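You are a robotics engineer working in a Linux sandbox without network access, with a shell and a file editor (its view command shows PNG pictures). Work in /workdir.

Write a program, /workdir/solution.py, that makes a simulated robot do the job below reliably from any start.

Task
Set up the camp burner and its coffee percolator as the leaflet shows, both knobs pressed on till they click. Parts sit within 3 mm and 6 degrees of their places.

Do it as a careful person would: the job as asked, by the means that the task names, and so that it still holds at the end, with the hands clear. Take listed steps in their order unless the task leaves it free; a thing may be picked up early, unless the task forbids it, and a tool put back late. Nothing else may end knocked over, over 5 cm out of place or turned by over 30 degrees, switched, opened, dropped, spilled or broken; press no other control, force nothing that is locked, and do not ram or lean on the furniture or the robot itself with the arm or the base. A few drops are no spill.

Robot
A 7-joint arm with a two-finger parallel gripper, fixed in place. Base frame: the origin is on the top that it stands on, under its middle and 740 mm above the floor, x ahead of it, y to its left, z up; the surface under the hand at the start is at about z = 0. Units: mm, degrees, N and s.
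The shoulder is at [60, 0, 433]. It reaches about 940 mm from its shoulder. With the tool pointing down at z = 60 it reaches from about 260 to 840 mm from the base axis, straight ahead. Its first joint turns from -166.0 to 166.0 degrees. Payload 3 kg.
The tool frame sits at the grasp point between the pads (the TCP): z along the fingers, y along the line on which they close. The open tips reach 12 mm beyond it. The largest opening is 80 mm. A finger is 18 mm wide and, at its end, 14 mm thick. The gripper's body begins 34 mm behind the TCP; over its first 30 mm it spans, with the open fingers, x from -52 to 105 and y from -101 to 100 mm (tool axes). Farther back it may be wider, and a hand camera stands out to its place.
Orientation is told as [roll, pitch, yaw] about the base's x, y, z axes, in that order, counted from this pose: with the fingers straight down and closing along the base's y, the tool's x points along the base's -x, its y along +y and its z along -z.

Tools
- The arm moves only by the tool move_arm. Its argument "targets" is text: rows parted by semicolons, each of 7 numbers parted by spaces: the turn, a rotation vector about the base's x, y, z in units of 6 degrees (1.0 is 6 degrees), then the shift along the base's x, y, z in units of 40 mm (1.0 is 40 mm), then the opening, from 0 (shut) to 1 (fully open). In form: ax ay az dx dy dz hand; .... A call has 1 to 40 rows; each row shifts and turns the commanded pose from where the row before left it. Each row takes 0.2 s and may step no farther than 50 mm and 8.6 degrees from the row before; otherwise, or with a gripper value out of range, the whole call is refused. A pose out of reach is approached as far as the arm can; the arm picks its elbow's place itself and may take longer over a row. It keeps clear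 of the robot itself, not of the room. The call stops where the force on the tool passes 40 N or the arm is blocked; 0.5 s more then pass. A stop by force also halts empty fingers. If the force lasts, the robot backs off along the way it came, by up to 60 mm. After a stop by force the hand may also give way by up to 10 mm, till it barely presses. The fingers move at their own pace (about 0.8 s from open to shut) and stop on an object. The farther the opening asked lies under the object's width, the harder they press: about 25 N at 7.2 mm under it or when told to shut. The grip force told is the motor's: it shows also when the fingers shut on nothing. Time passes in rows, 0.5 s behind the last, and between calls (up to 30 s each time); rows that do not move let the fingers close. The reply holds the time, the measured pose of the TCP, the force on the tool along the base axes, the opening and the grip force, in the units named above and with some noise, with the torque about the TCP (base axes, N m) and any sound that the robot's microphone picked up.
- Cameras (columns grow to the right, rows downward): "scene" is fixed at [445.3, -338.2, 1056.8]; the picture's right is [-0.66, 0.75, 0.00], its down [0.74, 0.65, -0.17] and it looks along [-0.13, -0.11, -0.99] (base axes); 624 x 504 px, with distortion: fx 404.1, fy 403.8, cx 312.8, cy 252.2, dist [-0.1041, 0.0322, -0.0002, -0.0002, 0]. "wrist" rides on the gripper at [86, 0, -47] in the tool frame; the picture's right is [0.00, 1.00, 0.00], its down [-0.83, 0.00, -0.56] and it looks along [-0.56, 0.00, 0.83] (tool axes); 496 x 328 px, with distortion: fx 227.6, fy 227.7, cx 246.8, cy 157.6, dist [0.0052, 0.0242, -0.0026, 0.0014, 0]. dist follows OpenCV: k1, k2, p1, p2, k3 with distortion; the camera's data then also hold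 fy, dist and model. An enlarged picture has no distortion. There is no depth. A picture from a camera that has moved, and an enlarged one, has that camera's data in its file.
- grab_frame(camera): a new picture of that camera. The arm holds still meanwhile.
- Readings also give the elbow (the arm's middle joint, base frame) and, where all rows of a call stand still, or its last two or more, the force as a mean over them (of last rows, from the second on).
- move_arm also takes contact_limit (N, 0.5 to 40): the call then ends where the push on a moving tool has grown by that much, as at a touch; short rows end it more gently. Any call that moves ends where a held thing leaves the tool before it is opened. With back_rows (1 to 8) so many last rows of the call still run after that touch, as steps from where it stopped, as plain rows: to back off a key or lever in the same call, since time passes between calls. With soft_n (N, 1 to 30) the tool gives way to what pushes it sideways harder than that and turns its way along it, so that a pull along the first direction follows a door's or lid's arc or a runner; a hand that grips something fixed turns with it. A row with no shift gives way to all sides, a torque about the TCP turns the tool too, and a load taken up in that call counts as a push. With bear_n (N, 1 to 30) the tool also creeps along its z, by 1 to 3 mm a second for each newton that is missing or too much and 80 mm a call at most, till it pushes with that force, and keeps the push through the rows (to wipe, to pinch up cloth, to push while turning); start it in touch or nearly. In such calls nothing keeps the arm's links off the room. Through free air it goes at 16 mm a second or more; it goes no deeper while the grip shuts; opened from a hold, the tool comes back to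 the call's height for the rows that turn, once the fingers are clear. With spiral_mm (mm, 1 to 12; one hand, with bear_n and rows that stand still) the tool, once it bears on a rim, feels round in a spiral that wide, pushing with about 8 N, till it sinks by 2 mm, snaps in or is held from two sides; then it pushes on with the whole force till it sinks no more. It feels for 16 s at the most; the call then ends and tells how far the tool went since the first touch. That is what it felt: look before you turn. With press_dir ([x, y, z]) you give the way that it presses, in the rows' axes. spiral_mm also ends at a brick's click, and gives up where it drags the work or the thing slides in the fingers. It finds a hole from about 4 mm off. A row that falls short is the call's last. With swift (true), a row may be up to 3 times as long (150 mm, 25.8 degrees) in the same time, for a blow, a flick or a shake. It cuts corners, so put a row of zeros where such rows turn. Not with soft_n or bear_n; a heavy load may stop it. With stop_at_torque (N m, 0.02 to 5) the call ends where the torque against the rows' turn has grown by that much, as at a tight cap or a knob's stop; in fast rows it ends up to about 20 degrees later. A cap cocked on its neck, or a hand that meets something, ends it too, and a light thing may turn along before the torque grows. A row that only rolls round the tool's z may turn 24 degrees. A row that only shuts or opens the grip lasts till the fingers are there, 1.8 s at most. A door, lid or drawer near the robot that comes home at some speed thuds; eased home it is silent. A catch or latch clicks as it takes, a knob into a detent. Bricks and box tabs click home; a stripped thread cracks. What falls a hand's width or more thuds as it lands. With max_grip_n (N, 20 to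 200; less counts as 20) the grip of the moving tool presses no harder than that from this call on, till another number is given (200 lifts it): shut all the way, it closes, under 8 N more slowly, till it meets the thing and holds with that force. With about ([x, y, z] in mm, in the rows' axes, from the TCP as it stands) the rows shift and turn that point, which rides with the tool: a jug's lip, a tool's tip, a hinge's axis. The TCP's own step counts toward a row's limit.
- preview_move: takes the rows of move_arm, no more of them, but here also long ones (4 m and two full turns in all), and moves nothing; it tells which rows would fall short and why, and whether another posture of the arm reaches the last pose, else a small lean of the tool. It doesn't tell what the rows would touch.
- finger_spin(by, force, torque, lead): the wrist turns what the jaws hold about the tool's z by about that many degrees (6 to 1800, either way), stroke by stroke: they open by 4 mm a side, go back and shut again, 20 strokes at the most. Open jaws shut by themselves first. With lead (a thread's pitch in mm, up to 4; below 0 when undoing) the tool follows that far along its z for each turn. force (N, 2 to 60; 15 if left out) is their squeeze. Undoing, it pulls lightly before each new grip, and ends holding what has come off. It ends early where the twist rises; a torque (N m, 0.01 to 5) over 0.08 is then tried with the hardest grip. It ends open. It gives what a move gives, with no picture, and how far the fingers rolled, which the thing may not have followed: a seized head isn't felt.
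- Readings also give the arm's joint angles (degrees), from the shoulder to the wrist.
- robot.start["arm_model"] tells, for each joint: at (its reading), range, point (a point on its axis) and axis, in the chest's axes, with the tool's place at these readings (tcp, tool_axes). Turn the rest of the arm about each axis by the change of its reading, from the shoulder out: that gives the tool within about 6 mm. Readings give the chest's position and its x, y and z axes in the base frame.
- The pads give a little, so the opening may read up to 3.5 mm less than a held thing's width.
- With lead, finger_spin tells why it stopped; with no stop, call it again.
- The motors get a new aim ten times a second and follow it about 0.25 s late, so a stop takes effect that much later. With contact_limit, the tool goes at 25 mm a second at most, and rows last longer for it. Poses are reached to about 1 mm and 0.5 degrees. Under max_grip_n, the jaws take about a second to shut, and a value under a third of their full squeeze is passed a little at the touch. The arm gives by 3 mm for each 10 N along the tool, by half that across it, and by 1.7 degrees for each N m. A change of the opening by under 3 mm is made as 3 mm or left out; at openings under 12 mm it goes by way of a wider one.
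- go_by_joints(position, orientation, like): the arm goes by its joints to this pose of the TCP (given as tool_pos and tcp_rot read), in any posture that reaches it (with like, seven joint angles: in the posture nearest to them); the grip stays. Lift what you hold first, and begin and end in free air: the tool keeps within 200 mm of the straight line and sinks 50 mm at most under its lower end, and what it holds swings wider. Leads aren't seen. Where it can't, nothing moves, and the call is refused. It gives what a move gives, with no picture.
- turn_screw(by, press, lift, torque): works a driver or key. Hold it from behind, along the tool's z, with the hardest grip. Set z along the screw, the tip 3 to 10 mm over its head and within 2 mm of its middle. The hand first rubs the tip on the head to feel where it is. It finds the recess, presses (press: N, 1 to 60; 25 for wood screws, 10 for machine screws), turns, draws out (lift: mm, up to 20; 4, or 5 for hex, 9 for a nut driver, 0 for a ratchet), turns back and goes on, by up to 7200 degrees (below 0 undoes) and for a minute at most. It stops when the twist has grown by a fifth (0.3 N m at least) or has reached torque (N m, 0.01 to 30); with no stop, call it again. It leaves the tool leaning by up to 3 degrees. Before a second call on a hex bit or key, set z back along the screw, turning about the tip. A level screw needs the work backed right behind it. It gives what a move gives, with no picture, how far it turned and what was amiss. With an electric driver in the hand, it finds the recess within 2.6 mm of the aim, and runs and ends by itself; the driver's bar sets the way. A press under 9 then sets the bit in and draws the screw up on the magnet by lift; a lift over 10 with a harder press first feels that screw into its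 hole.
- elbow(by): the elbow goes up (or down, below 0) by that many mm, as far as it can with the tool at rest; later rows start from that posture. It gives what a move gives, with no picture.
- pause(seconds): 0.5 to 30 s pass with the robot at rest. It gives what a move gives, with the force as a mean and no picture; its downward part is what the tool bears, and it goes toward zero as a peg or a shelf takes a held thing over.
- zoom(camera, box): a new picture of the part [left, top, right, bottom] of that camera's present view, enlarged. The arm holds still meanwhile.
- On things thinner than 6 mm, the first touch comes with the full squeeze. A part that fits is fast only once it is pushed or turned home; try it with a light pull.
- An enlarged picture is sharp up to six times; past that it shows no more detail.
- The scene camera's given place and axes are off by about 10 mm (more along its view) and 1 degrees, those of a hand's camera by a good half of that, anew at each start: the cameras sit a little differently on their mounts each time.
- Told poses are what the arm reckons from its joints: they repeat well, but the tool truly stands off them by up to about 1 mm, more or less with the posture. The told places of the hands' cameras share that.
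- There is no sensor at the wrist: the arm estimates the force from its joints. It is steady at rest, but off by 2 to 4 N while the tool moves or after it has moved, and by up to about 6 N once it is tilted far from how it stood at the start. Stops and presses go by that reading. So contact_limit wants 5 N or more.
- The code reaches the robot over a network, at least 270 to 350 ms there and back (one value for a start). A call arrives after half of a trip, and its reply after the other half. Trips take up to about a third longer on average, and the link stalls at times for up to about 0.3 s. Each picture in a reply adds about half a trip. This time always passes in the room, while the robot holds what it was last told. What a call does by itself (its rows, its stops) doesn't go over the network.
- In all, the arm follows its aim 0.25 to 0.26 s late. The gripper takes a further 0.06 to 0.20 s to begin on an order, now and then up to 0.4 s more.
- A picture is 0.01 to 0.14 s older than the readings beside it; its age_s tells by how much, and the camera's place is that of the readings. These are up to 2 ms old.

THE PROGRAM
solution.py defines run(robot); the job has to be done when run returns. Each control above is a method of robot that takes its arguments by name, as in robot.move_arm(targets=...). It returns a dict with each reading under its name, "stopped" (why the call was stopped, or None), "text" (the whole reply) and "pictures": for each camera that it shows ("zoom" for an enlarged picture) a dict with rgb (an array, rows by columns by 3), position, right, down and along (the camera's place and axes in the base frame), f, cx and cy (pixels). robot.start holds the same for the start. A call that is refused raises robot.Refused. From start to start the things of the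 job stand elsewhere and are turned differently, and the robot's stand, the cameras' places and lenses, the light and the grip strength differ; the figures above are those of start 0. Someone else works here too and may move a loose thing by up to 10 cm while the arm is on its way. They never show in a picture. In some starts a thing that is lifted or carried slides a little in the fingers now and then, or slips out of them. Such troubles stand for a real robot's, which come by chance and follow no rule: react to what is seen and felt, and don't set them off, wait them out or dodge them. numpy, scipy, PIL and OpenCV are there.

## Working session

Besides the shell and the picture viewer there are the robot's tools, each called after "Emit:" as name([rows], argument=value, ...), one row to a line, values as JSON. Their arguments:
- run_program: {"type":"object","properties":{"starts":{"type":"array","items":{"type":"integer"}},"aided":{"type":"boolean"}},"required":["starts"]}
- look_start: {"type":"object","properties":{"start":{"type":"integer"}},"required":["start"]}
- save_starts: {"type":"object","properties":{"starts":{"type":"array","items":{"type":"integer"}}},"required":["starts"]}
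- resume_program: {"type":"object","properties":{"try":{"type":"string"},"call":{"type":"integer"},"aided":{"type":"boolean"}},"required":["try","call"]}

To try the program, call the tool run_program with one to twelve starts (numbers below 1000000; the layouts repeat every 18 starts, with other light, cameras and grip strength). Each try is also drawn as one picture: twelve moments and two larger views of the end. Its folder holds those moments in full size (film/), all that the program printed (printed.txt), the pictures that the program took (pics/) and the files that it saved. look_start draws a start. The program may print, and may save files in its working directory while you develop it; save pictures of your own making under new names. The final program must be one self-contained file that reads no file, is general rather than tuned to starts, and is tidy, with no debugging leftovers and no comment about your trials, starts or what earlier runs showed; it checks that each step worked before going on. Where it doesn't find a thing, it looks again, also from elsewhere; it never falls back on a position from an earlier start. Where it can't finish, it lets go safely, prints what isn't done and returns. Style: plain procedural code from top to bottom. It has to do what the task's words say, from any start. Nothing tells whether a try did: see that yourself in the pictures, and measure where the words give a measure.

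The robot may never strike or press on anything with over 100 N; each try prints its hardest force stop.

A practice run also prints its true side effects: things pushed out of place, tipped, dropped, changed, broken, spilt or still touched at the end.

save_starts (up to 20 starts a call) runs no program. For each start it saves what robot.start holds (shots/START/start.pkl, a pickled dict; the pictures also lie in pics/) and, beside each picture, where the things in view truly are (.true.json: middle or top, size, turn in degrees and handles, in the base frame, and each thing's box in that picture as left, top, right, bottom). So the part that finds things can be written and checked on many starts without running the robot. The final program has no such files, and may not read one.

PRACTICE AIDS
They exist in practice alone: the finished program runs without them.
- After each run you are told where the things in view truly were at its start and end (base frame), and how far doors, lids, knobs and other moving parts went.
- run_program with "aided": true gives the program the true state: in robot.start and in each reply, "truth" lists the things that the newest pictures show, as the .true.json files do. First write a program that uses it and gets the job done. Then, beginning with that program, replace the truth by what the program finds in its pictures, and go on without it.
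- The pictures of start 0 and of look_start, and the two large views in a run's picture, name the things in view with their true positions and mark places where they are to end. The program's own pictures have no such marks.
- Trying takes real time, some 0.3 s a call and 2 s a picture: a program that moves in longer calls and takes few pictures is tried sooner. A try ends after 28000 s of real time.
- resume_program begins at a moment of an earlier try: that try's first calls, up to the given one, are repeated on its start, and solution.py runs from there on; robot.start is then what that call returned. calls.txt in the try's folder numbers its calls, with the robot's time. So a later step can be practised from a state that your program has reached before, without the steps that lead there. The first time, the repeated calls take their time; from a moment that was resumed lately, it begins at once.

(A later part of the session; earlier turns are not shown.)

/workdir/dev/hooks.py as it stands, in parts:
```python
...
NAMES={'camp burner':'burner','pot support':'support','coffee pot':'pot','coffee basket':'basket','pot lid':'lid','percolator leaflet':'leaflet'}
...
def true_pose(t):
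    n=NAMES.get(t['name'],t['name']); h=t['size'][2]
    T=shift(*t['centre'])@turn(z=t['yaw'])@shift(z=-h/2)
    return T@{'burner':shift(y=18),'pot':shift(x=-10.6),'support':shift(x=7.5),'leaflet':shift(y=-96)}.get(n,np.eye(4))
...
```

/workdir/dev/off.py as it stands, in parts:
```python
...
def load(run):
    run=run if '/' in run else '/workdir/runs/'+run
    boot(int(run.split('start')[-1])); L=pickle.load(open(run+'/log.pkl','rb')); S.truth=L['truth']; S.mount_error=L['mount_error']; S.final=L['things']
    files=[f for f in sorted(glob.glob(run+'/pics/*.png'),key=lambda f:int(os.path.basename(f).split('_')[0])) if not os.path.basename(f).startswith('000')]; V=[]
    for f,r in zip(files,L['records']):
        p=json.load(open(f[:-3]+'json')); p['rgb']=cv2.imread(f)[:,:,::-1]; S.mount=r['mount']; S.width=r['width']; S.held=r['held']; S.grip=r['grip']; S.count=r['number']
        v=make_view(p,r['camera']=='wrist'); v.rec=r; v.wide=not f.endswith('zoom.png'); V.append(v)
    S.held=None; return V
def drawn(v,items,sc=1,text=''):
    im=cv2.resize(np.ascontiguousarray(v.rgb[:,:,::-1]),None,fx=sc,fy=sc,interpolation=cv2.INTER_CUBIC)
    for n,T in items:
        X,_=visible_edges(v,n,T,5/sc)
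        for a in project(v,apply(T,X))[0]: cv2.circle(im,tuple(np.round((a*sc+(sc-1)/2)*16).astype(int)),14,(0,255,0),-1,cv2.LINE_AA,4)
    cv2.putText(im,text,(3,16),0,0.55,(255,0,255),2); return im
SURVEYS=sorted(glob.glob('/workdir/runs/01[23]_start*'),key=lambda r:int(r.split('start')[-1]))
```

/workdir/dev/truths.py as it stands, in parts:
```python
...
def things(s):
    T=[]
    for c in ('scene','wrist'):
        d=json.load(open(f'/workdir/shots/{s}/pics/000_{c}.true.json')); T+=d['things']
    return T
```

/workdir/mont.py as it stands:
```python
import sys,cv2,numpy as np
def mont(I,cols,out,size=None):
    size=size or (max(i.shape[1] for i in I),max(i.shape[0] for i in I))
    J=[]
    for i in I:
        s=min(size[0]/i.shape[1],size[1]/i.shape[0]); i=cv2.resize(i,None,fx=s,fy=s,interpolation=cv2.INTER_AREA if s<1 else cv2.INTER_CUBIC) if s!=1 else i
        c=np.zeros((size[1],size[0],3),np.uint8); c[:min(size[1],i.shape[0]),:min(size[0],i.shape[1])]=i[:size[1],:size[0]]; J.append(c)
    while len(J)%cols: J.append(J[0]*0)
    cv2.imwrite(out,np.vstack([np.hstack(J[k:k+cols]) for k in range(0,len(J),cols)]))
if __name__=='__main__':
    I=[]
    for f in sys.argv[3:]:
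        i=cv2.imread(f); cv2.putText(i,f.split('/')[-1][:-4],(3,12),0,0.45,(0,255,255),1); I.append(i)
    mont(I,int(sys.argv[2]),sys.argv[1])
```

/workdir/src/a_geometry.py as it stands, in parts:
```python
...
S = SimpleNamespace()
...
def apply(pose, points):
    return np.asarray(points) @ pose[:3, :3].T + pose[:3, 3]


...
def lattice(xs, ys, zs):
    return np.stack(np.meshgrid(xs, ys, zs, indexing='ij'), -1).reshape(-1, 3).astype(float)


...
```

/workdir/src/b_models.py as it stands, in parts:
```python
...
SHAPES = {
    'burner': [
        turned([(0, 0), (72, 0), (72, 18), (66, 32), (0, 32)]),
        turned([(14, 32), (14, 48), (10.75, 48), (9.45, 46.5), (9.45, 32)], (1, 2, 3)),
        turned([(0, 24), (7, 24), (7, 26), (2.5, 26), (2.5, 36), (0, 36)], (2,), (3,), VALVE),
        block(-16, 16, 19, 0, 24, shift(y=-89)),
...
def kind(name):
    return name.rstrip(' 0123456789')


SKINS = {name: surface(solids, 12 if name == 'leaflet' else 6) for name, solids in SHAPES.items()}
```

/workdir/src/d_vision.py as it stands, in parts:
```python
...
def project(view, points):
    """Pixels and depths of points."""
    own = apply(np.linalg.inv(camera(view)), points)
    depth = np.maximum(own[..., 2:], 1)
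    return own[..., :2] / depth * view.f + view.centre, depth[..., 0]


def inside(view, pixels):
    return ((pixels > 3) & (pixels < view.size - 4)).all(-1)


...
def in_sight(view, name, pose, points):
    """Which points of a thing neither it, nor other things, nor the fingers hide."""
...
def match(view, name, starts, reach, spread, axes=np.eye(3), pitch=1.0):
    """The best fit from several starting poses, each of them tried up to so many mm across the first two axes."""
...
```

```bash
cd /workdir && cat runs/014_start12/log.txt
```

```text
   1.7    1 p0 travel [ 218. -556.  373.] 18
   6.3    5 p1 travel [ 221. -673.  353.] 22
  12.2   11 p3 travel [ 131. -290.  353.] 33
  20.8   19 p6 travel [ 187. -524.  176.] 20
  27.4   24 p7 travel [ 218. -470.  176.] 18
  32.4   28 p8 travel [ 172. -466.  182.] 20
  37.8   35 p9 mount [ 4.37  1.85 -4.74 -0.06 -0.07  0.05] misfit 0.5
  37.8   36 p9 hold gas knob cost 2.0 pitch 0 13 of 90
  37.8   36 p9 travel [ -72. -305.   56.] 23
  46.8   43 p10 look gas knob q 0.84 tilt 0.1/0 err [ 0.3 -0.1 -0. ] z 8.0
  53.1   48 p10 shut 26.9 short 1.1
  56.1   54 p10 seat gas knob cost 0.9
  56.1   54 p10 travel [ 106. -540.   79.] 31
  63.4   69 p11 in hand gas knob q 0.93 [-0.4  0.1  0.2  0.   0.  -0. ]
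  63.4   69 p11 target burner q 0.76 [ 0.  -0.9 -0.1  0.  -0.  -0. ]
  69.9   79 p11   < move_arm [106.7, -540.4, 40.4] [-1.2, 2.0, 1.6]  stopped in row 6: the force on the tool changed by as much as was asked; the commanded pose now lies on the row's line, as far along as the tool got
  69.9   79 p11 sunk [ 0.4 -0.4  1.2  0.1 -0.1  0.3] [-1.2  2.   1.6] 26.9
  73.2   86 p11   < move_arm [105.4, -539.9, 36.3] [-2.5, 3.2, 2.4]  heard: snap stopped in row 12: the force on the tool changed by as much as was asked; the commanded pose now lies on the row's line, as far along as the tool got
  73.2   86 p11 pressed [-0.9  0.1 -2.9  0.  -0.   0.2] [-2.5  3.2  2.4] 26.9 False
  77.7   92 p12 check gas knob q 0.90 [-0.1  0.7  0.3  0.3 -0.1  0. ]
  77.7   93 p12 hold burner head cost 2.1 pitch 10 9 of 60
  77.7   93 p12 travel [ 109. -309.   70.] 17
  83.1   98 p13 look burner head q 0.83 tilt 0.1/0 err [ 0.1 -0.  -0.1] z 7.9
  90.1  104 p13 shut 46.9 short 1.1
  92.7  108 p13 seat burner head cost 0.9
  92.7  108 p13 travel [ 175. -482.  105.] 37
 101.2  120 p14 in hand burner head q 0.79 [-0.6  1.2  0.2  0.2 -0.2  0. ]
 101.2  121 p14 target burner q 0.88 [-0.4  1.1  0.1  0.  -0.  -0.1]
 108.0  128 p14   < move_arm [175.9, -481.6, 61.8] [0.5, 0.2, 1.7]  stopped in row 8: the force on the tool changed by as much as was asked; the commanded pose now lies on the row's line, as far along as the tool got
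 108.0  128 p14 sunk [-0.2 -0.5  2.5 -0.4  0.1 -0.3] [0.5 0.2 1.7] 46.9
 112.6  134 p15 check burner head q 0.85 [-0.1 -0.3  2.9  0.2 -0.  -0. ]
 112.6  134 p15 hold burner cap cost 1.8 pitch 0 4 of 145
 112.6  134 p15 travel [-131. -339.   58.] 25
 119.7  140 p16 look burner cap q 0.98 tilt 0.2/0 err [ 0.7 -0.2  0.2] z 8.2
 126.4  146 p16 shut 49.3 short 0.9
 129.3  150 p16 seat burner cap cost 0.8
 129.3  150 p16 travel [ 175. -481.  103.] 25
 135.3  159 p17 in hand burner cap q 0.80 [-0.2  0.8  0.7  0.2  0.9 -0. ]
 135.3  159 p17 target burner head q 0.44 [ 0.   1.4  0.4  0.  -0.1 -0. ]
 141.3  168 p17   < move_arm [176.5, -482.2, 69.9] [-0.4, 2.0, -0.1]  stopped in row 5: the force on the tool changed by as much as was asked; the commanded pose now lies on the row's line, as far along as the tool got
 141.3  168 p17 sunk [ 0.4 -0.9  2.6  0.1  0.3  0. ] [-0.4  2.  -0.1] 49.3
 145.8  173 p18 check burner cap q 0.72 [ 0.4 -0.8  3.3  0.3  0.1  0. ]
 145.8  173 p18 hold support 1 cost 2.6 pitch 0 0 of 12
 145.8  173 p18 travel [ -11. -443.   88.] 28
 153.2  179 p19 look support 1 q 0.76 tilt 0.1/0 err [0.4 0.4 0.3] z 8.3
 159.3  184 p19 shut 4.1 short 0.5
 162.2  190 p19 seat support 1 cost 0.8
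 162.2  191 p19 travel [ 215. -449.  123.] 21
 167.4  203 p20 in hand support 1 q 0.68 [-2.9  0.3  1.4  0.   0.2 -0. ]
 167.4  203 p20 target burner q 0.93 [ 0.4 -0.   0.   0.   0.  -0.2]
 172.4  216 p20 sunk [ 1.2  1.3 -1.3  0.2 -0.1  0.1] [0.8 3.1 5.7] 4.1
 177.3  223 p21 check support 1 q 0.74 [-1.4 -0.4  0.4 -0.4  0.3 -0.3]
 177.3  224 p21 hold support 2 cost 3.4 pitch 10 0 of 10
 177.3  224 p21 travel [  26. -410.   88.] 19
 182.8  228 p22 look support 2 q 0.84 tilt 0.1/0 err [0.3 0.1 0.2] z 8.2
 188.6  232 p22 shut 4.1 short 0.4
 191.5  239 p22 seat support 2 cost 1.4
 191.5  239 p22 travel [ 128. -464.  123.] 31
 198.7  260 p23 in hand support 2 q 0.67 [ 0.7  0.6 -1.6  0.1  2.6  0.7]
 198.7  260 p23 target burner q 0.97 [-0.3 -0.7  0.1 -0.   0.  -0.1]
 205.3  275 p23   < move_arm [129.3, -464.1, 80.1] [-1.2, 0.3, 1.9]  stopped in row 7: the force on the tool changed by as much as was asked; the commanded pose now lies on the row's line, as far along as the tool got
 205.3  275 p23 sunk [ 0.  -0.1  2.2  0.1  0.1  0.2] [-1.2  0.3  1.9] 4.1
 209.8  282 p24 check support 2 q 0.79 [ 0.3 -0.1  0.4  0.1 -0.2  0.9]
 209.8  282 p24 hold support 3 cost 3.1 pitch 0 0 of 5
 209.8  282 p24 travel [  62. -375.   88.] 29
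 217.6  290 p25 look support 3 q 0.82 tilt 0.2/0 err [-0.2  0.4  0.4] z 8.4
 223.7  295 p25 shut 4.1 short 0.6
 226.6  302 p25 seat support 3 cost 1.4
 226.6  303 p25 travel [ 184. -532.  123.] 21
 231.9  317 p26 in hand support 3 q 0.72 [-2.6  0.5  1.3  0.  -1.2 -0.4]
 231.9  317 p26 target burner q 0.97 [ 0.8  0.6  0.1 -0.  -0.  -0.1]
 237.0  331 p26 sunk [ 0.2 -1.7 -0.8 -0.4 -0.1  0. ] [-0.5 -1.   5. ] 4.1
 241.9  341 p27 check support 3 q 0.77 [-0.1  1.   0.4  0.4  0.4 -0. ]
 241.9  344 p27 hold pot cost 1.8 pitch 0 3 of 149
 241.9  345 p27 travel [ 318. -596.  157.] 16
 250.5  352 p28 look pot q 0.59 tilt 0.3/0 err [ 0.5  0.9 -0.1] z 7.9
 257.2  358 p28 shut 3.4 short 0.6
 260.0  364 p28 seat pot cost 0.8
 260.0  364 p28 travel [ 135. -478.  232.] 18
 264.6  374 p29 in hand pot q 0.62 [-0.4 -0.7 -0.1  0.1 -0.1 -0.4]
 264.6  374 p29 target burner q 0.84 [-0.8  0.2  0.  -0.   0.   0.1]
 271.0  384 p29 sunk [ 1.1 -1.  -0.3 -0.2  0.  -0.1] [0.2 0.2 3.2] 3.4
 276.2  391 p30 check pot q 0.58 [ 1.  -1.1 -0.3  0.2  0.1 -0.5]
 276.2  392 p30 hold pump stem cost 3.7 pitch 30 17 of 52
 276.2  392 p30 travel [  56. -245.  157.] 22
 282.7  399 p31 look pump stem q 0.86 tilt 0.1/0 err [ 0.   0.3 -0.3] z 7.7
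 289.0  403 p31 shut 6.1 short 0.5
 291.9  407 p31 seat pump stem cost 1.0
 291.9  408 p31 travel [ 177. -483.  342.] 26
 298.4  418 p32 in hand pump stem q 0.81 [-0.4  0.2 -0.5  0.  -0.4  0. ]
 298.4  418 p32 target pot q 0.65 [ 0.7 -0.2  0.   0.1  0.2  0. ]
 313.0  441 p32   < move_arm [178.1, -483.7, 195.7] [-0.6, -0.9, 3.3]  stopped in row 2: the force on the tool changed by as much as was asked; the commanded pose now lies on the row's line, as far along as the tool got
 313.0  441 p32 sunk [ 0.1  0.1  0.7  0.2 -0.   0.1] [-0.6 -0.9  3.3] 6.1
 317.5  446 p33 check pump stem q 0.81 [ 0.3  0.2 -0.2 -0.3 -0.2  0. ]
 317.5  447 p33 hold basket cost 3.1 pitch 10 10 of 21
 317.5  447 p33 travel [ 420. -716.   80.] 35
 326.7  455 p34 look basket q 0.86 tilt 0.1/0 err [ 0.6 -0.1  0.4] z 8.4
 333.3  460 p34 shut 12.2 short 1.0
 336.2  465 p34 seat basket cost 1.1
 336.2  466 p34 travel [ 176. -482.  268.] 47
 348.2  488 p35 in hand basket q 0.94 [-0.2 -0.   0.4  0.2  0.4  0. ]
 348.2  488 p35 target pump stem q 0.63 [ 0.9  1.   0.  -0.   0.   0. ]
 357.2  507 p35 sunk [-0.2 -0.5 -3.2  0.1  0.1 -0.3] [-0.1  0.   1.1] 12.2
 362.0  513 p36 check basket q 0.58 [-1.8 -2.6 -3.1 -2.   1.5  0. ]
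 362.0  514 p36 hold spreader plate cost 5.0 pitch 10 5 of 12
 362.0  515 p36 travel [ 303. -757.   60.] 46
 374.8  525 p37 look spreader plate q 0.76 tilt 0.2/0 err [-0.1 -0.1 -0.1] z 7.9
 380.9  530 p37 shut 15.3 short 0.9
 383.9  535 p37 seat spreader plate cost 0.9
 383.9  536 p37 travel [ 178. -482.  249.] 39
 393.4  555 p38 in hand spreader plate q 0.83 [ 0.3  0.1  0.5  0.2 -0.1  0. ]
 393.4  555 p38 target pump stem q 0.00 [-2. -2.  0.  0.  0.  0.]
 399.9  569 p38 sunk [ 0.9 -0.1 -3.6  0.2 -0.1 -0. ] [-1.7  1.5  0.8] 15.0
 404.5  575 p39 check spreader plate q 0.42 [-1.1  1.2 -1.5  1.3  0.1 -0. ]
 404.5  576 p39 hold lid cost 3.3 pitch 10 5 of 55
 404.5  576 p39 travel [ 230. -654.   67.] 19
 410.8  582 p40 look lid q 0.85 tilt 0.1/0 err [ 0.9  0.2 -0.1] z 7.9
 417.3  587 p40 shut 24.8 short 0.7
 420.1  591 p40 seat lid cost 0.8
 420.1  592 p40 travel [ 178. -482.  257.] 22
 425.9  603 p41 in hand lid q 0.83 [-0.1  0.1  0.2  0.1 -0.   0. ]
 425.9  603 p41 target pot q 0.61 [-0.8 -1.5 -0.   0.  -0.1 -0. ]
 432.7  614 p41   < move_arm [176.4, -483.3, 217.0] [-2.3, 0.8, 2.7]  stopped in row 6: the force on the tool changed by as much as was asked; the commanded pose now lies on the row's line, as far along as the tool got
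 432.7  614 p41 sunk [-0.1 -0.3 -0.5 -0.1 -0.2  0.1] [-2.3  0.8  2.7] 24.8
 437.3  620 p42 check lid q 0.84 [-0.1 -0.2 -0.3  0.1  0.1  0. ]
 437.3  621 p42 hold lid knob cost 5.2 pitch 30 20 of 18
 437.3  621 p42 travel [   6. -193.   59.] 28
 445.1  628 p43 look lid knob q 0.54 tilt 0.1/0 err [0.1 0.2 0.7] z 8.7
 451.8  634 p43 shut 35.4 short 1.0
 454.7  638 p43 seat lid knob cost 1.3
 454.7  638 p43 travel [ 178. -484.  261.] 30
 462.2  651 p44 in hand lid knob q 0.57 [ 0.2  0.8  0.2 -0.6  5.8 -0.3]
 462.2  651 p44 target lid q 0.87 [-0.1 -0.1 -0.2 -0.  -0.   0. ]
 469.0  662 p44   < move_arm [177.2, -483.6, 220.9] [-1.7, 0.5, 2.4]  stopped in row 7: the force on the tool changed by as much as was asked; the commanded pose now lies on the row's line, as far along as the tool got
 469.0  662 p44 sunk [-0.  -0.6  1.9  0.   0.1 -0.1] [-1.7  0.5  2.4] 35.4
 472.6  681 p44   < move_arm [177.3, -484.0, 216.4] [-2.4, 0.5, 4.0]  heard: snap stopped in row 13: the force on the tool changed by as much as was asked; the commanded pose now lies on the row's line, as far along as the tool got
 472.6  681 p44 pressed [ 0.1 -1.  -2.6 -0.2 -0.5  0. ] [-2.4  0.5  4. ] 35.4 False
 476.9  695 p45 check lid knob q 0.66 [ 1.2  0.6  2.2  1.9  1.1 -0. ]
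```

View /workdir/runs/014_start12/film.png

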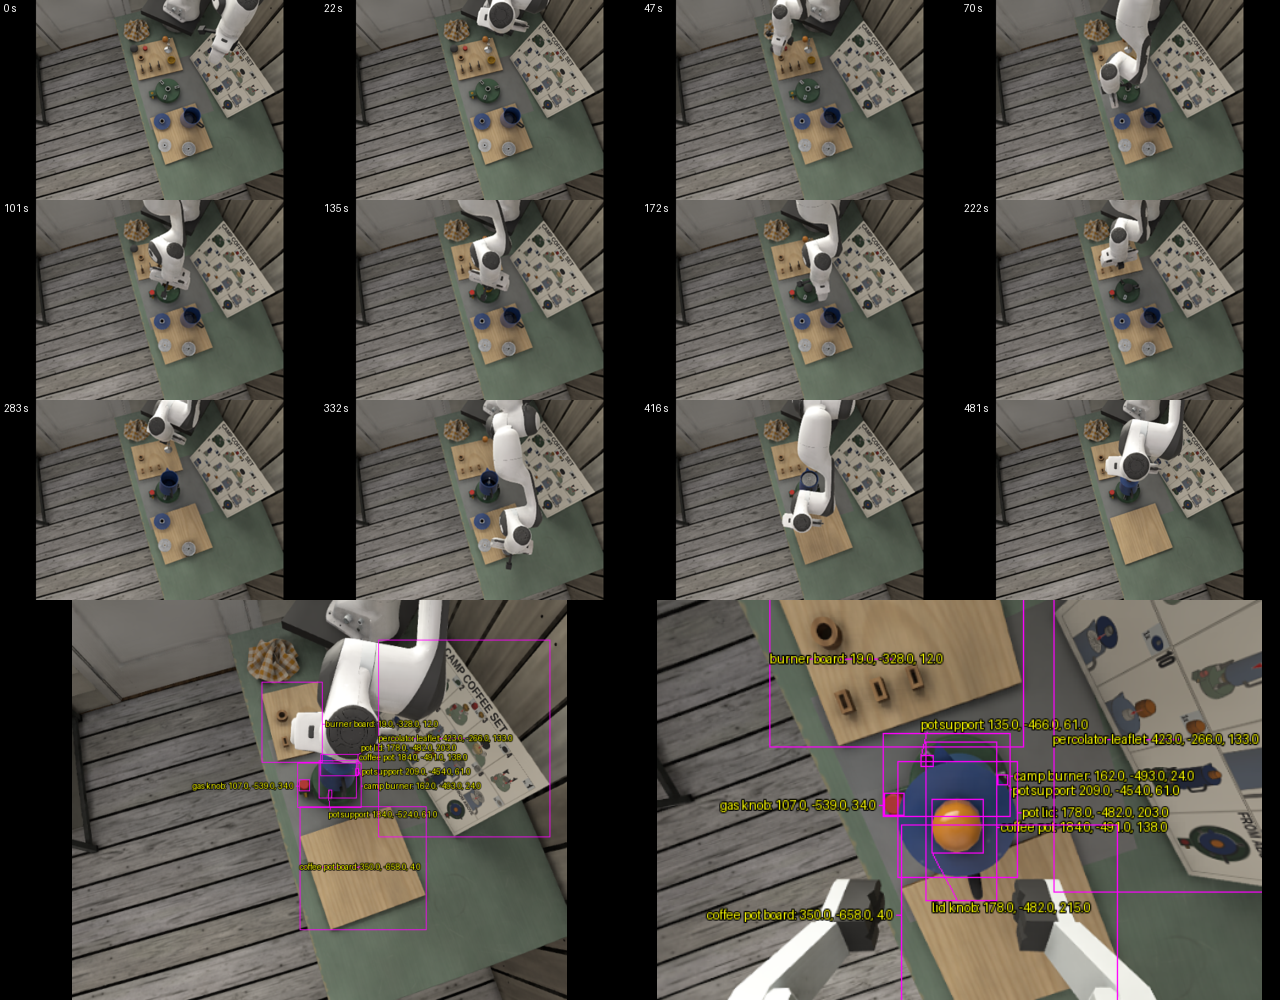

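```bash
cd /workdir
python - <<'E'
import pickle
L=pickle.load(open('runs/014_start12/log.pkl','rb'))
for r in L['records']:
    if r['number'] in (15,18,30,33,35,36,38,39,41,42,45):
        print(r['number'],[(t['name'],t['centre'],t['tilt']) for t in r['truth'] if t['name'] in ('burner head','burner cap','pump stem','coffee basket','spreader plate','coffee pot','pot lid','lid knob') and t['centre'][2]>40])
E
ls runs/014_start12/pics | head -12; python mont.py tmp/m.png 4 $(ls runs/014_start12/pics/*.png | sort -V | sed -n '13p;14p;16p;17p;19p;20p;22p;23p;31p;32p;34p;35p')
```

```text
15 [('burner head', [176.0, -482.0, 48.0], 0), ('coffee pot', [364.0, -576.0, 68.0], 0), ('pump stem', [56.0, -243.0, 68.0], 0)]
18 [('burner head', [176.0, -482.0, 48.0], 0), ('burner cap', [176.0, -483.0, 63.0], 0), ('coffee pot', [364.0, -576.0, 68.0], 0), ('pump stem', [56.0, -243.0, 68.0], 0)]
30 [('burner head', [176.0, -482.0, 48.0], 0), ('burner cap', [176.0, -483.0, 63.0], 0), ('coffee pot', [183.0, -491.0, 138.0], 0), ('pump stem', [56.0, -243.0, 68.0], 0)]
33 [('burner head', [176.0, -482.0, 48.0], 0), ('burner cap', [176.0, -483.0, 63.0], 0), ('coffee pot', [183.0, -491.0, 138.0], 0), ('pump stem', [176.0, -481.0, 142.0], 0)]
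35 [('burner head', [176.0, -482.0, 48.0], 0), ('burner cap', [176.0, -483.0, 63.0], 0), ('coffee pot', [183.0, -491.0, 138.0], 0), ('pump stem', [176.0, -481.0, 142.0], 0), ('coffee basket', [177.0, -482.0, 250.0], 1)]
36 [('burner head', [176.0, -482.0, 48.0], 0), ('burner cap', [176.0, -483.0, 63.0], 0), ('coffee pot', [183.0, -491.0, 138.0], 0), ('pump stem', [176.0, -481.0, 142.0], 0), ('coffee basket', [177.0, -482.0, 166.0], 0)]
38 [('burner head', [176.0, -482.0, 48.0], 0), ('burner cap', [176.0, -483.0, 63.0], 0), ('coffee pot', [183.0, -491.0, 138.0], 0), ('pump stem', [176.0, -481.0, 142.0], 0), ('coffee basket', [177.0, -482.0, 166.0], 0), ('spreader plate', [178.0, -480.0, 238.0], 0)]
39 [('burner head', [176.0, -482.0, 48.0], 0), ('burner cap', [176.0, -483.0, 63.0], 0), ('coffee pot', [183.0, -491.0, 138.0], 0), ('pump stem', [177.0, -481.0, 142.0], 0), ('coffee basket', [176.0, -482.0, 166.0], 0), ('spreader plate', [176.0, -482.0, 191.0], 0)]
41 [('burner head', [176.0, -482.0, 48.0], 0), ('burner cap', [176.0, -483.0, 63.0], 0), ('coffee pot', [183.0, -491.0, 138.0], 0), ('pump stem', [177.0, -481.0, 142.0], 0), ('coffee basket', [176.0, -482.0, 166.0], 0), ('spreader plate', [176.0, -482.0, 191.0], 0), ('pot lid', [178.0, -481.0, 244.0], 1)]
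42 [('burner head', [176.0, -482.0, 48.0], 0), ('burner cap', [176.0, -483.0, 63.0], 0), ('coffee pot', [183.0, -491.0, 138.0], 0), ('pump stem', [177.0, -481.0, 142.0], 0), ('coffee basket', [177.0, -482.0, 166.0], 0), ('spreader plate', [176.0, -482.0, 191.0], 0), ('pot lid', [176.0, -482.0, 203.0], 0)]
45 [('burner head', [176.0, -482.0, 48.0], 0), ('burner cap', [176.0, -483.0, 63.0], 0), ('coffee pot', [184.0, -491.0, 138.0], 0), ('pump stem', [178.0, -482.0, 142.0], 0), ('coffee basket', [178.0, -482.0, 166.0], 0), ('spreader plate', [177.0, -482.0, 191.0], 0), ('pot lid', [178.0, -482.0, 203.0], 0), ('lid knob', [178.0, -482.0, 215.0], 0)]
000_scene.json
000_scene.png
000_wrist.json
000_wrist.png
004_wrist.json
004_wrist.png
007_wrist.json
007_wrist.png
008_zoom.json
008_zoom.png
011_wrist.json
011_wrist.png
```

View /workdir/tmp/m.png

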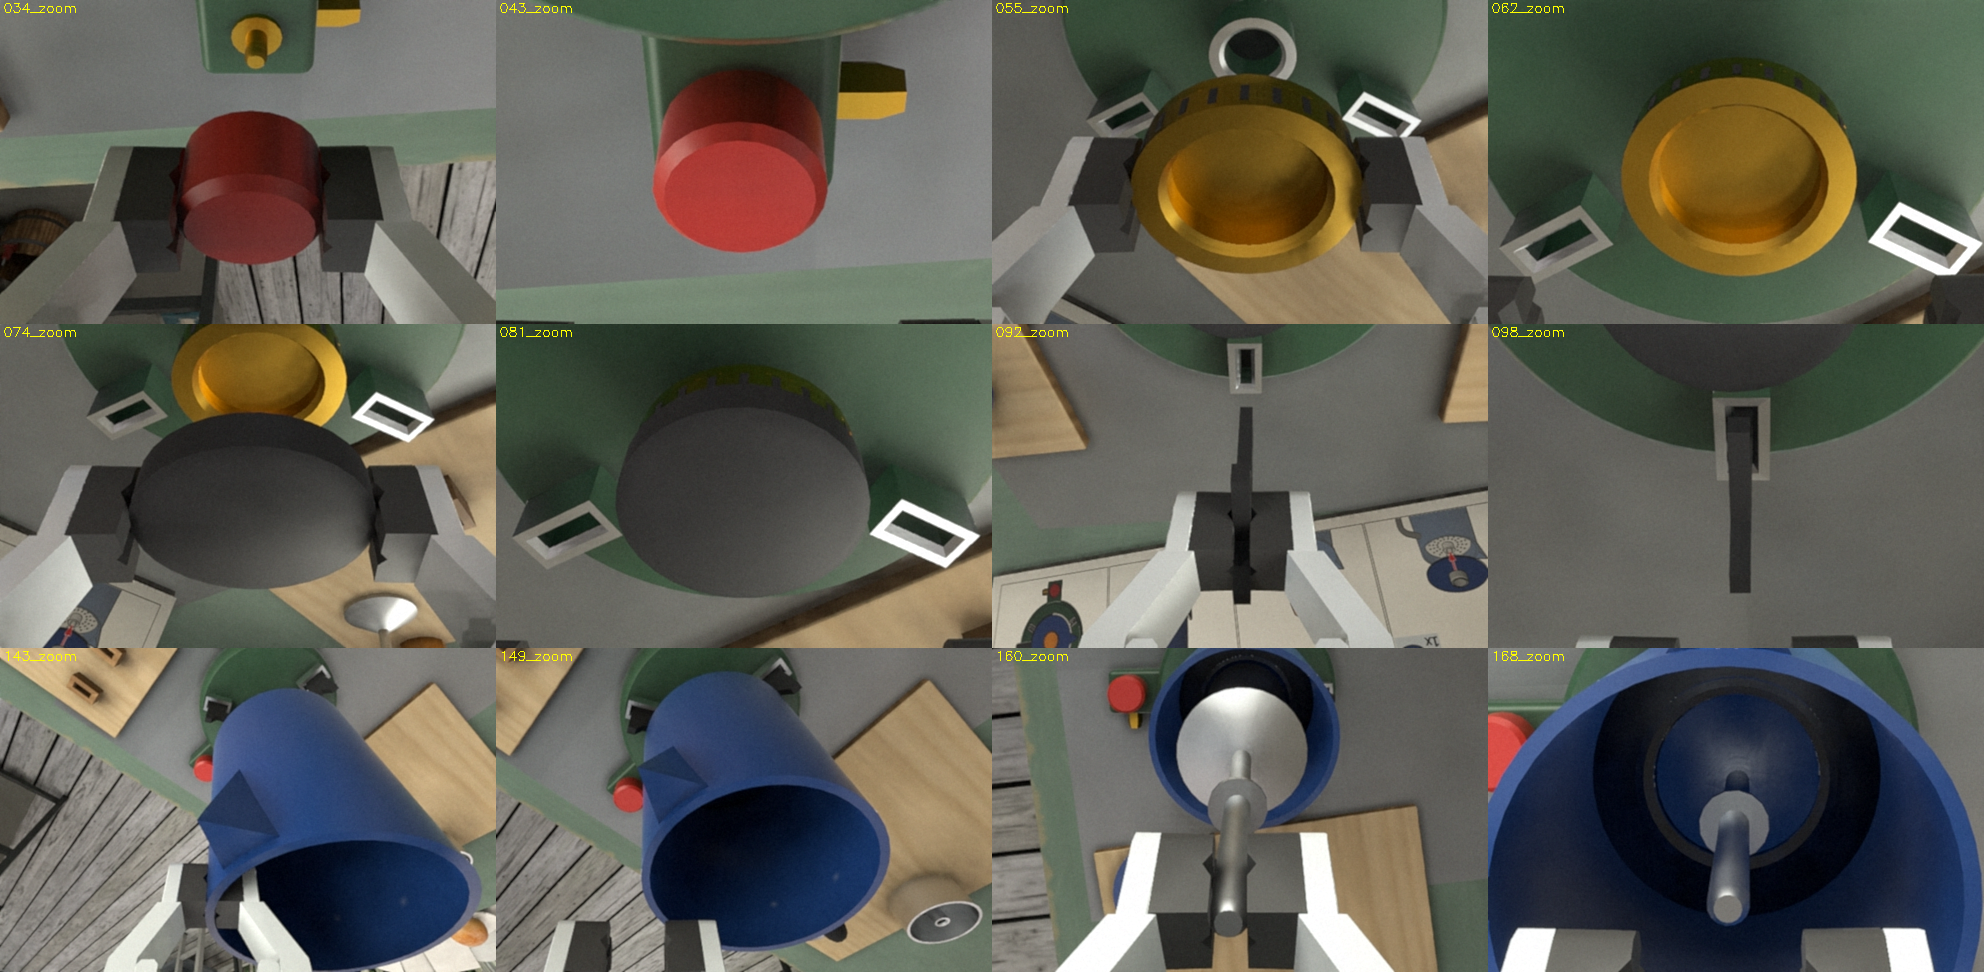

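```bash
cd /workdir
cat > tmp/v1.py <<'E'
exec(open('/workdir/dev/off.py').read())
ims=[]
for run in SURVEYS[int(sys.argv[1]):int(sys.argv[2])]:
    V=load(run); W=[v for v in V if v.wide and v.on_hand]
    print(run,len(W))
    ims.append(np.hstack([drawn(v,[],1,run[-2:]+' %d'%v.number) for v in W[:4]]))
cv2.imwrite('/workdir/tmp/m.png',np.vstack(ims))
E
python tmp/v1.py 0 5
```

```text
/workdir/runs/012_start1 4
/workdir/runs/013_start18 4
/workdir/runs/013_start20 4
/workdir/runs/013_start21 4
/workdir/runs/013_start22 4
```

View /workdir/tmp/m.png

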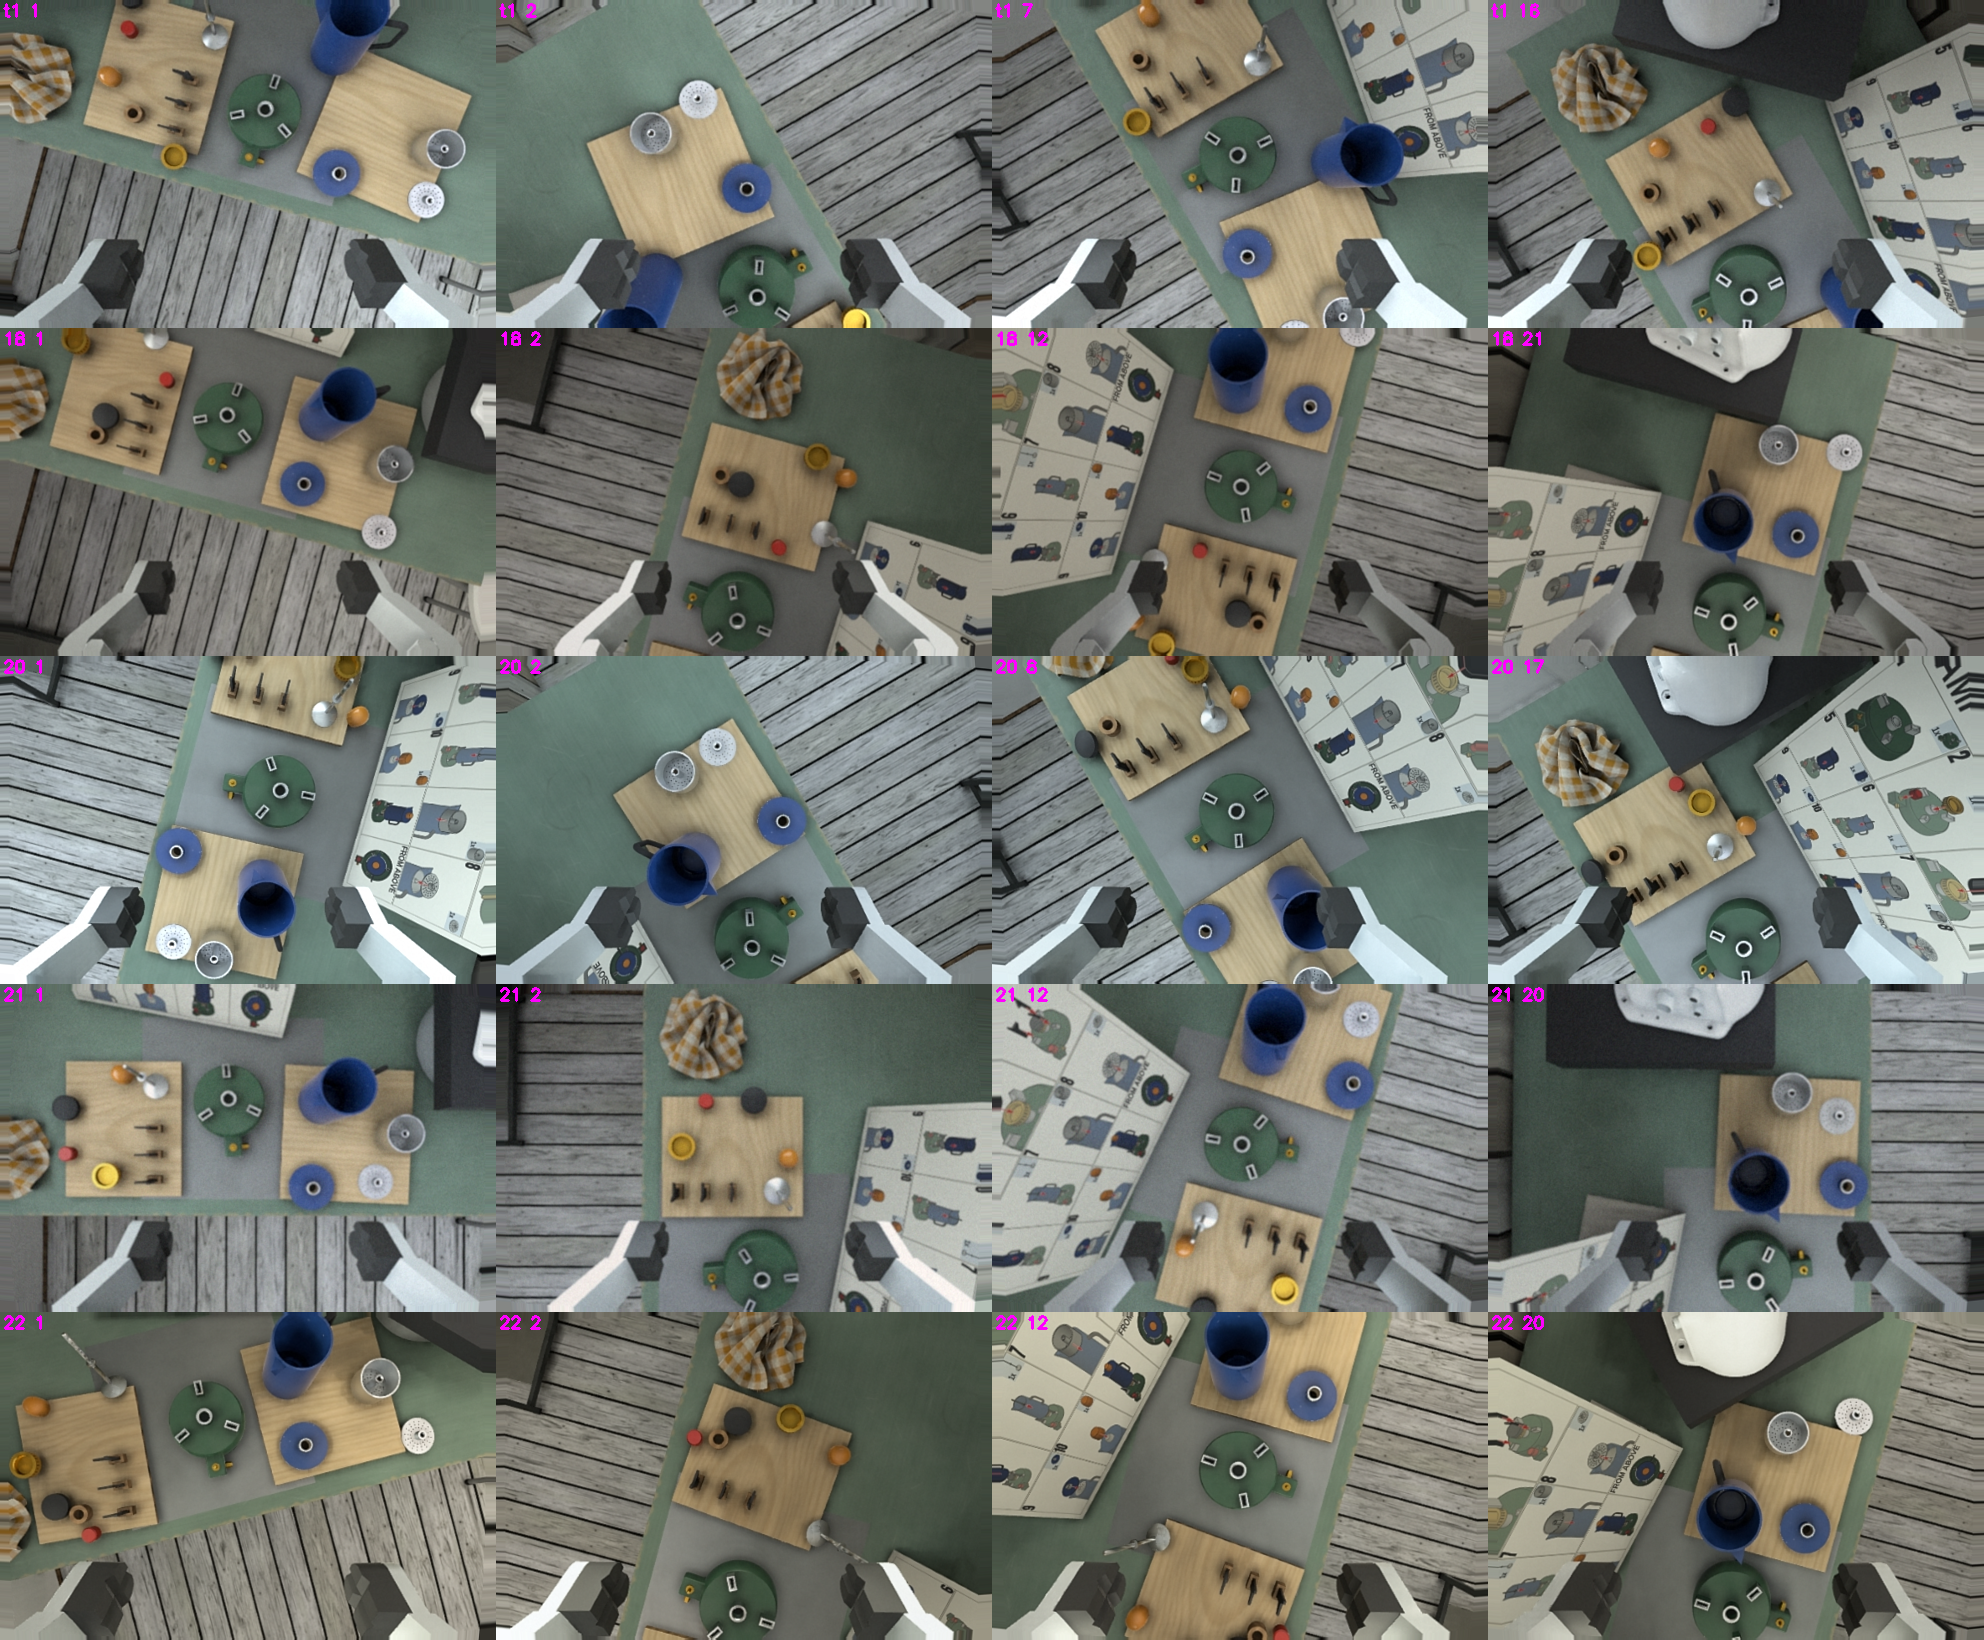

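```bash
cd /workdir && cat > tmp/v2.py <<'E'
exec(open('/workdir/dev/off.py').read())
import collections
D=collections.defaultdict(list)
for run in SURVEYS:
    V=load(run); W=[v for v in V if v.wide and v.on_hand]
    S.things={n:true_pose(t) for n,t in S.truth.items() if kind(n) in SHAPES}
    for v in W:
        hsv=cv2.cvtColor(cv2.GaussianBlur(v.rgb,(0,0),0.6).astype(np.float32)/255,cv2.COLOR_RGB2HSV)
        for n,T in S.things.items():
            if S.truth[n]['tilt']: continue
            P=apply(T,SKINS[kind(n)]); P=P[in_sight(v,n,T,P)]
            if len(P)<0.2*len(SKINS[kind(n)]): continue
            px=project(v,P)[0].round().astype(int); c=cv2.GaussianBlur(v.rgb,(0,0),0.6)[px[:,1],px[:,0]].astype(float)+2
            l=np.log(c); D[kind(n)].append([*np.median(l[:,0]-l[:,1],keepdims=True),*np.median(l[:,2]-l[:,1],keepdims=True),np.median(c.max(1)), *np.median(hsv[px[:,1],px[:,0]],0)])
        b=[t for n,t in S.truth.items() if 'pot board' in n]
        if b:
            px=project(v,apply(true_pose(b[0]),lattice(range(-100,100,10),range(-100,100,10),[8])))[0]; px=px[inside(v,px)].round().astype(int)
            if len(px)>200:
                c=v.rgb[px[:,1],px[:,0]].astype(float)+2; l=np.log(c); D['wood'].append([np.median(l[:,0]-l[:,1]),np.median(l[:,2]-l[:,1]),np.median(c.max(1)),*np.median(hsv[px[:,1],px[:,0]],0)])
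for k,v in D.items():
    v=np.array(v); print('%-15s %3d'%(k,len(v)),' | '.join('%.2f %.2f %.2f'%tuple(np.percentile(v[:,i],[2,50,98])) for i in range(6)))
E
python tmp/v2.py
```

```text
burner           52 -0.28 -0.17 -0.08 | -0.24 -0.15 -0.08 | 64.00 84.00 117.88 | 105.03 124.31 156.51 | 0.12 0.19 0.27 | 0.24 0.32 0.45
burner head      28 0.08 0.25 0.31 | -1.20 -1.05 -0.58 | 101.35 146.75 230.23 | 38.71 41.82 51.85 | 0.48 0.74 0.79 | 0.39 0.57 0.90
support         111 0.04 0.14 0.20 | -0.29 -0.21 -0.13 | 39.20 70.00 105.00 | 28.50 34.05 46.45 | 0.18 0.31 0.41 | 0.15 0.27 0.40
pump stem        25 -0.04 0.02 0.09 | -0.11 -0.05 -0.01 | 99.96 137.00 174.42 | 26.88 42.35 151.89 | 0.05 0.07 0.18 | 0.38 0.53 0.68
basket           27 -0.06 0.01 0.06 | -0.11 0.00 0.03 | 108.44 133.50 164.92 | 29.24 50.00 206.29 | 0.03 0.06 0.14 | 0.42 0.52 0.64
spreader plate   22 -0.05 -0.02 0.03 | -0.03 0.02 0.05 | 150.13 187.50 231.32 | 27.51 206.67 280.53 | 0.02 0.06 0.09 | 0.58 0.73 0.90
lid              39 -0.20 -0.11 -0.01 | 0.16 0.26 0.34 | 100.36 124.00 151.64 | 220.64 223.73 229.04 | 0.27 0.34 0.41 | 0.39 0.48 0.59
gas knob         26 0.57 0.77 0.92 | -0.26 -0.19 -0.06 | 93.50 140.00 178.00 | 4.12 8.22 9.96 | 0.47 0.63 0.68 | 0.36 0.54 0.69
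lid knob         26 0.30 0.36 0.43 | -0.71 -0.58 -0.49 | 120.00 146.50 182.50 | 28.26 30.97 31.96 | 0.55 0.62 0.68 | 0.46 0.57 0.71
wood             39 0.05 0.13 0.18 | -0.31 -0.23 -0.14 | 111.88 145.00 214.72 | 32.70 37.56 46.86 | 0.24 0.35 0.38 | 0.43 0.56 0.84
burner cap       25 -0.03 0.04 0.08 | -0.11 -0.04 0.02 | 39.96 57.00 85.76 | 29.26 38.18 195.60 | 0.06 0.10 0.15 | 0.15 0.22 0.33
pot              34 -0.30 -0.21 -0.09 | 0.31 0.41 0.51 | 52.97 89.00 130.43 | 219.60 222.86 226.96 | 0.35 0.47 0.57 | 0.20 0.34 0.50
leaflet          13 -0.06 0.02 0.06 | -0.13 -0.06 -0.01 | 107.32 151.00 215.28 | 31.82 52.50 153.81 | 0.03 0.11 0.14 | 0.41 0.58 0.84
```

```bash
cd /workdir && cat > tmp/v3.py <<'E'
exec(open('/workdir/dev/off.py').read())
V={v.number:v for v in load('014_start12')}
ims=[]
for num,n in [(28,'pot'),(30,'pot'),(31,'pump stem'),(35,'pump stem'),(38,'spreader plate'),(39,'spreader plate'),(40,'lid'),(43,'lid knob'),(44,'lid knob'),(45,'lid knob'),(36,'basket'),(16,'burner cap')]:
    v=V[num]; S.things=dict(v.rec['things']); S.held=v.rec['held']
    t=[t for t in v.rec['truth'] if NAMES.get(t['name'],t['name'])==n][0]; T=true_pose(t)
    T,q,_=match(v,n,[T],3,[3,3,1,1,1,3])
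    ims.append(drawn(v,[(n,T)],1.33,'%d %s %.2f'%(num,n,q)))
cv2.imwrite('/workdir/tmp/m.png',np.vstack([np.hstack(ims[i:i+3]) for i in range(0,12,3)]))
E
python tmp/v3.py
```

```text
(no output)
```

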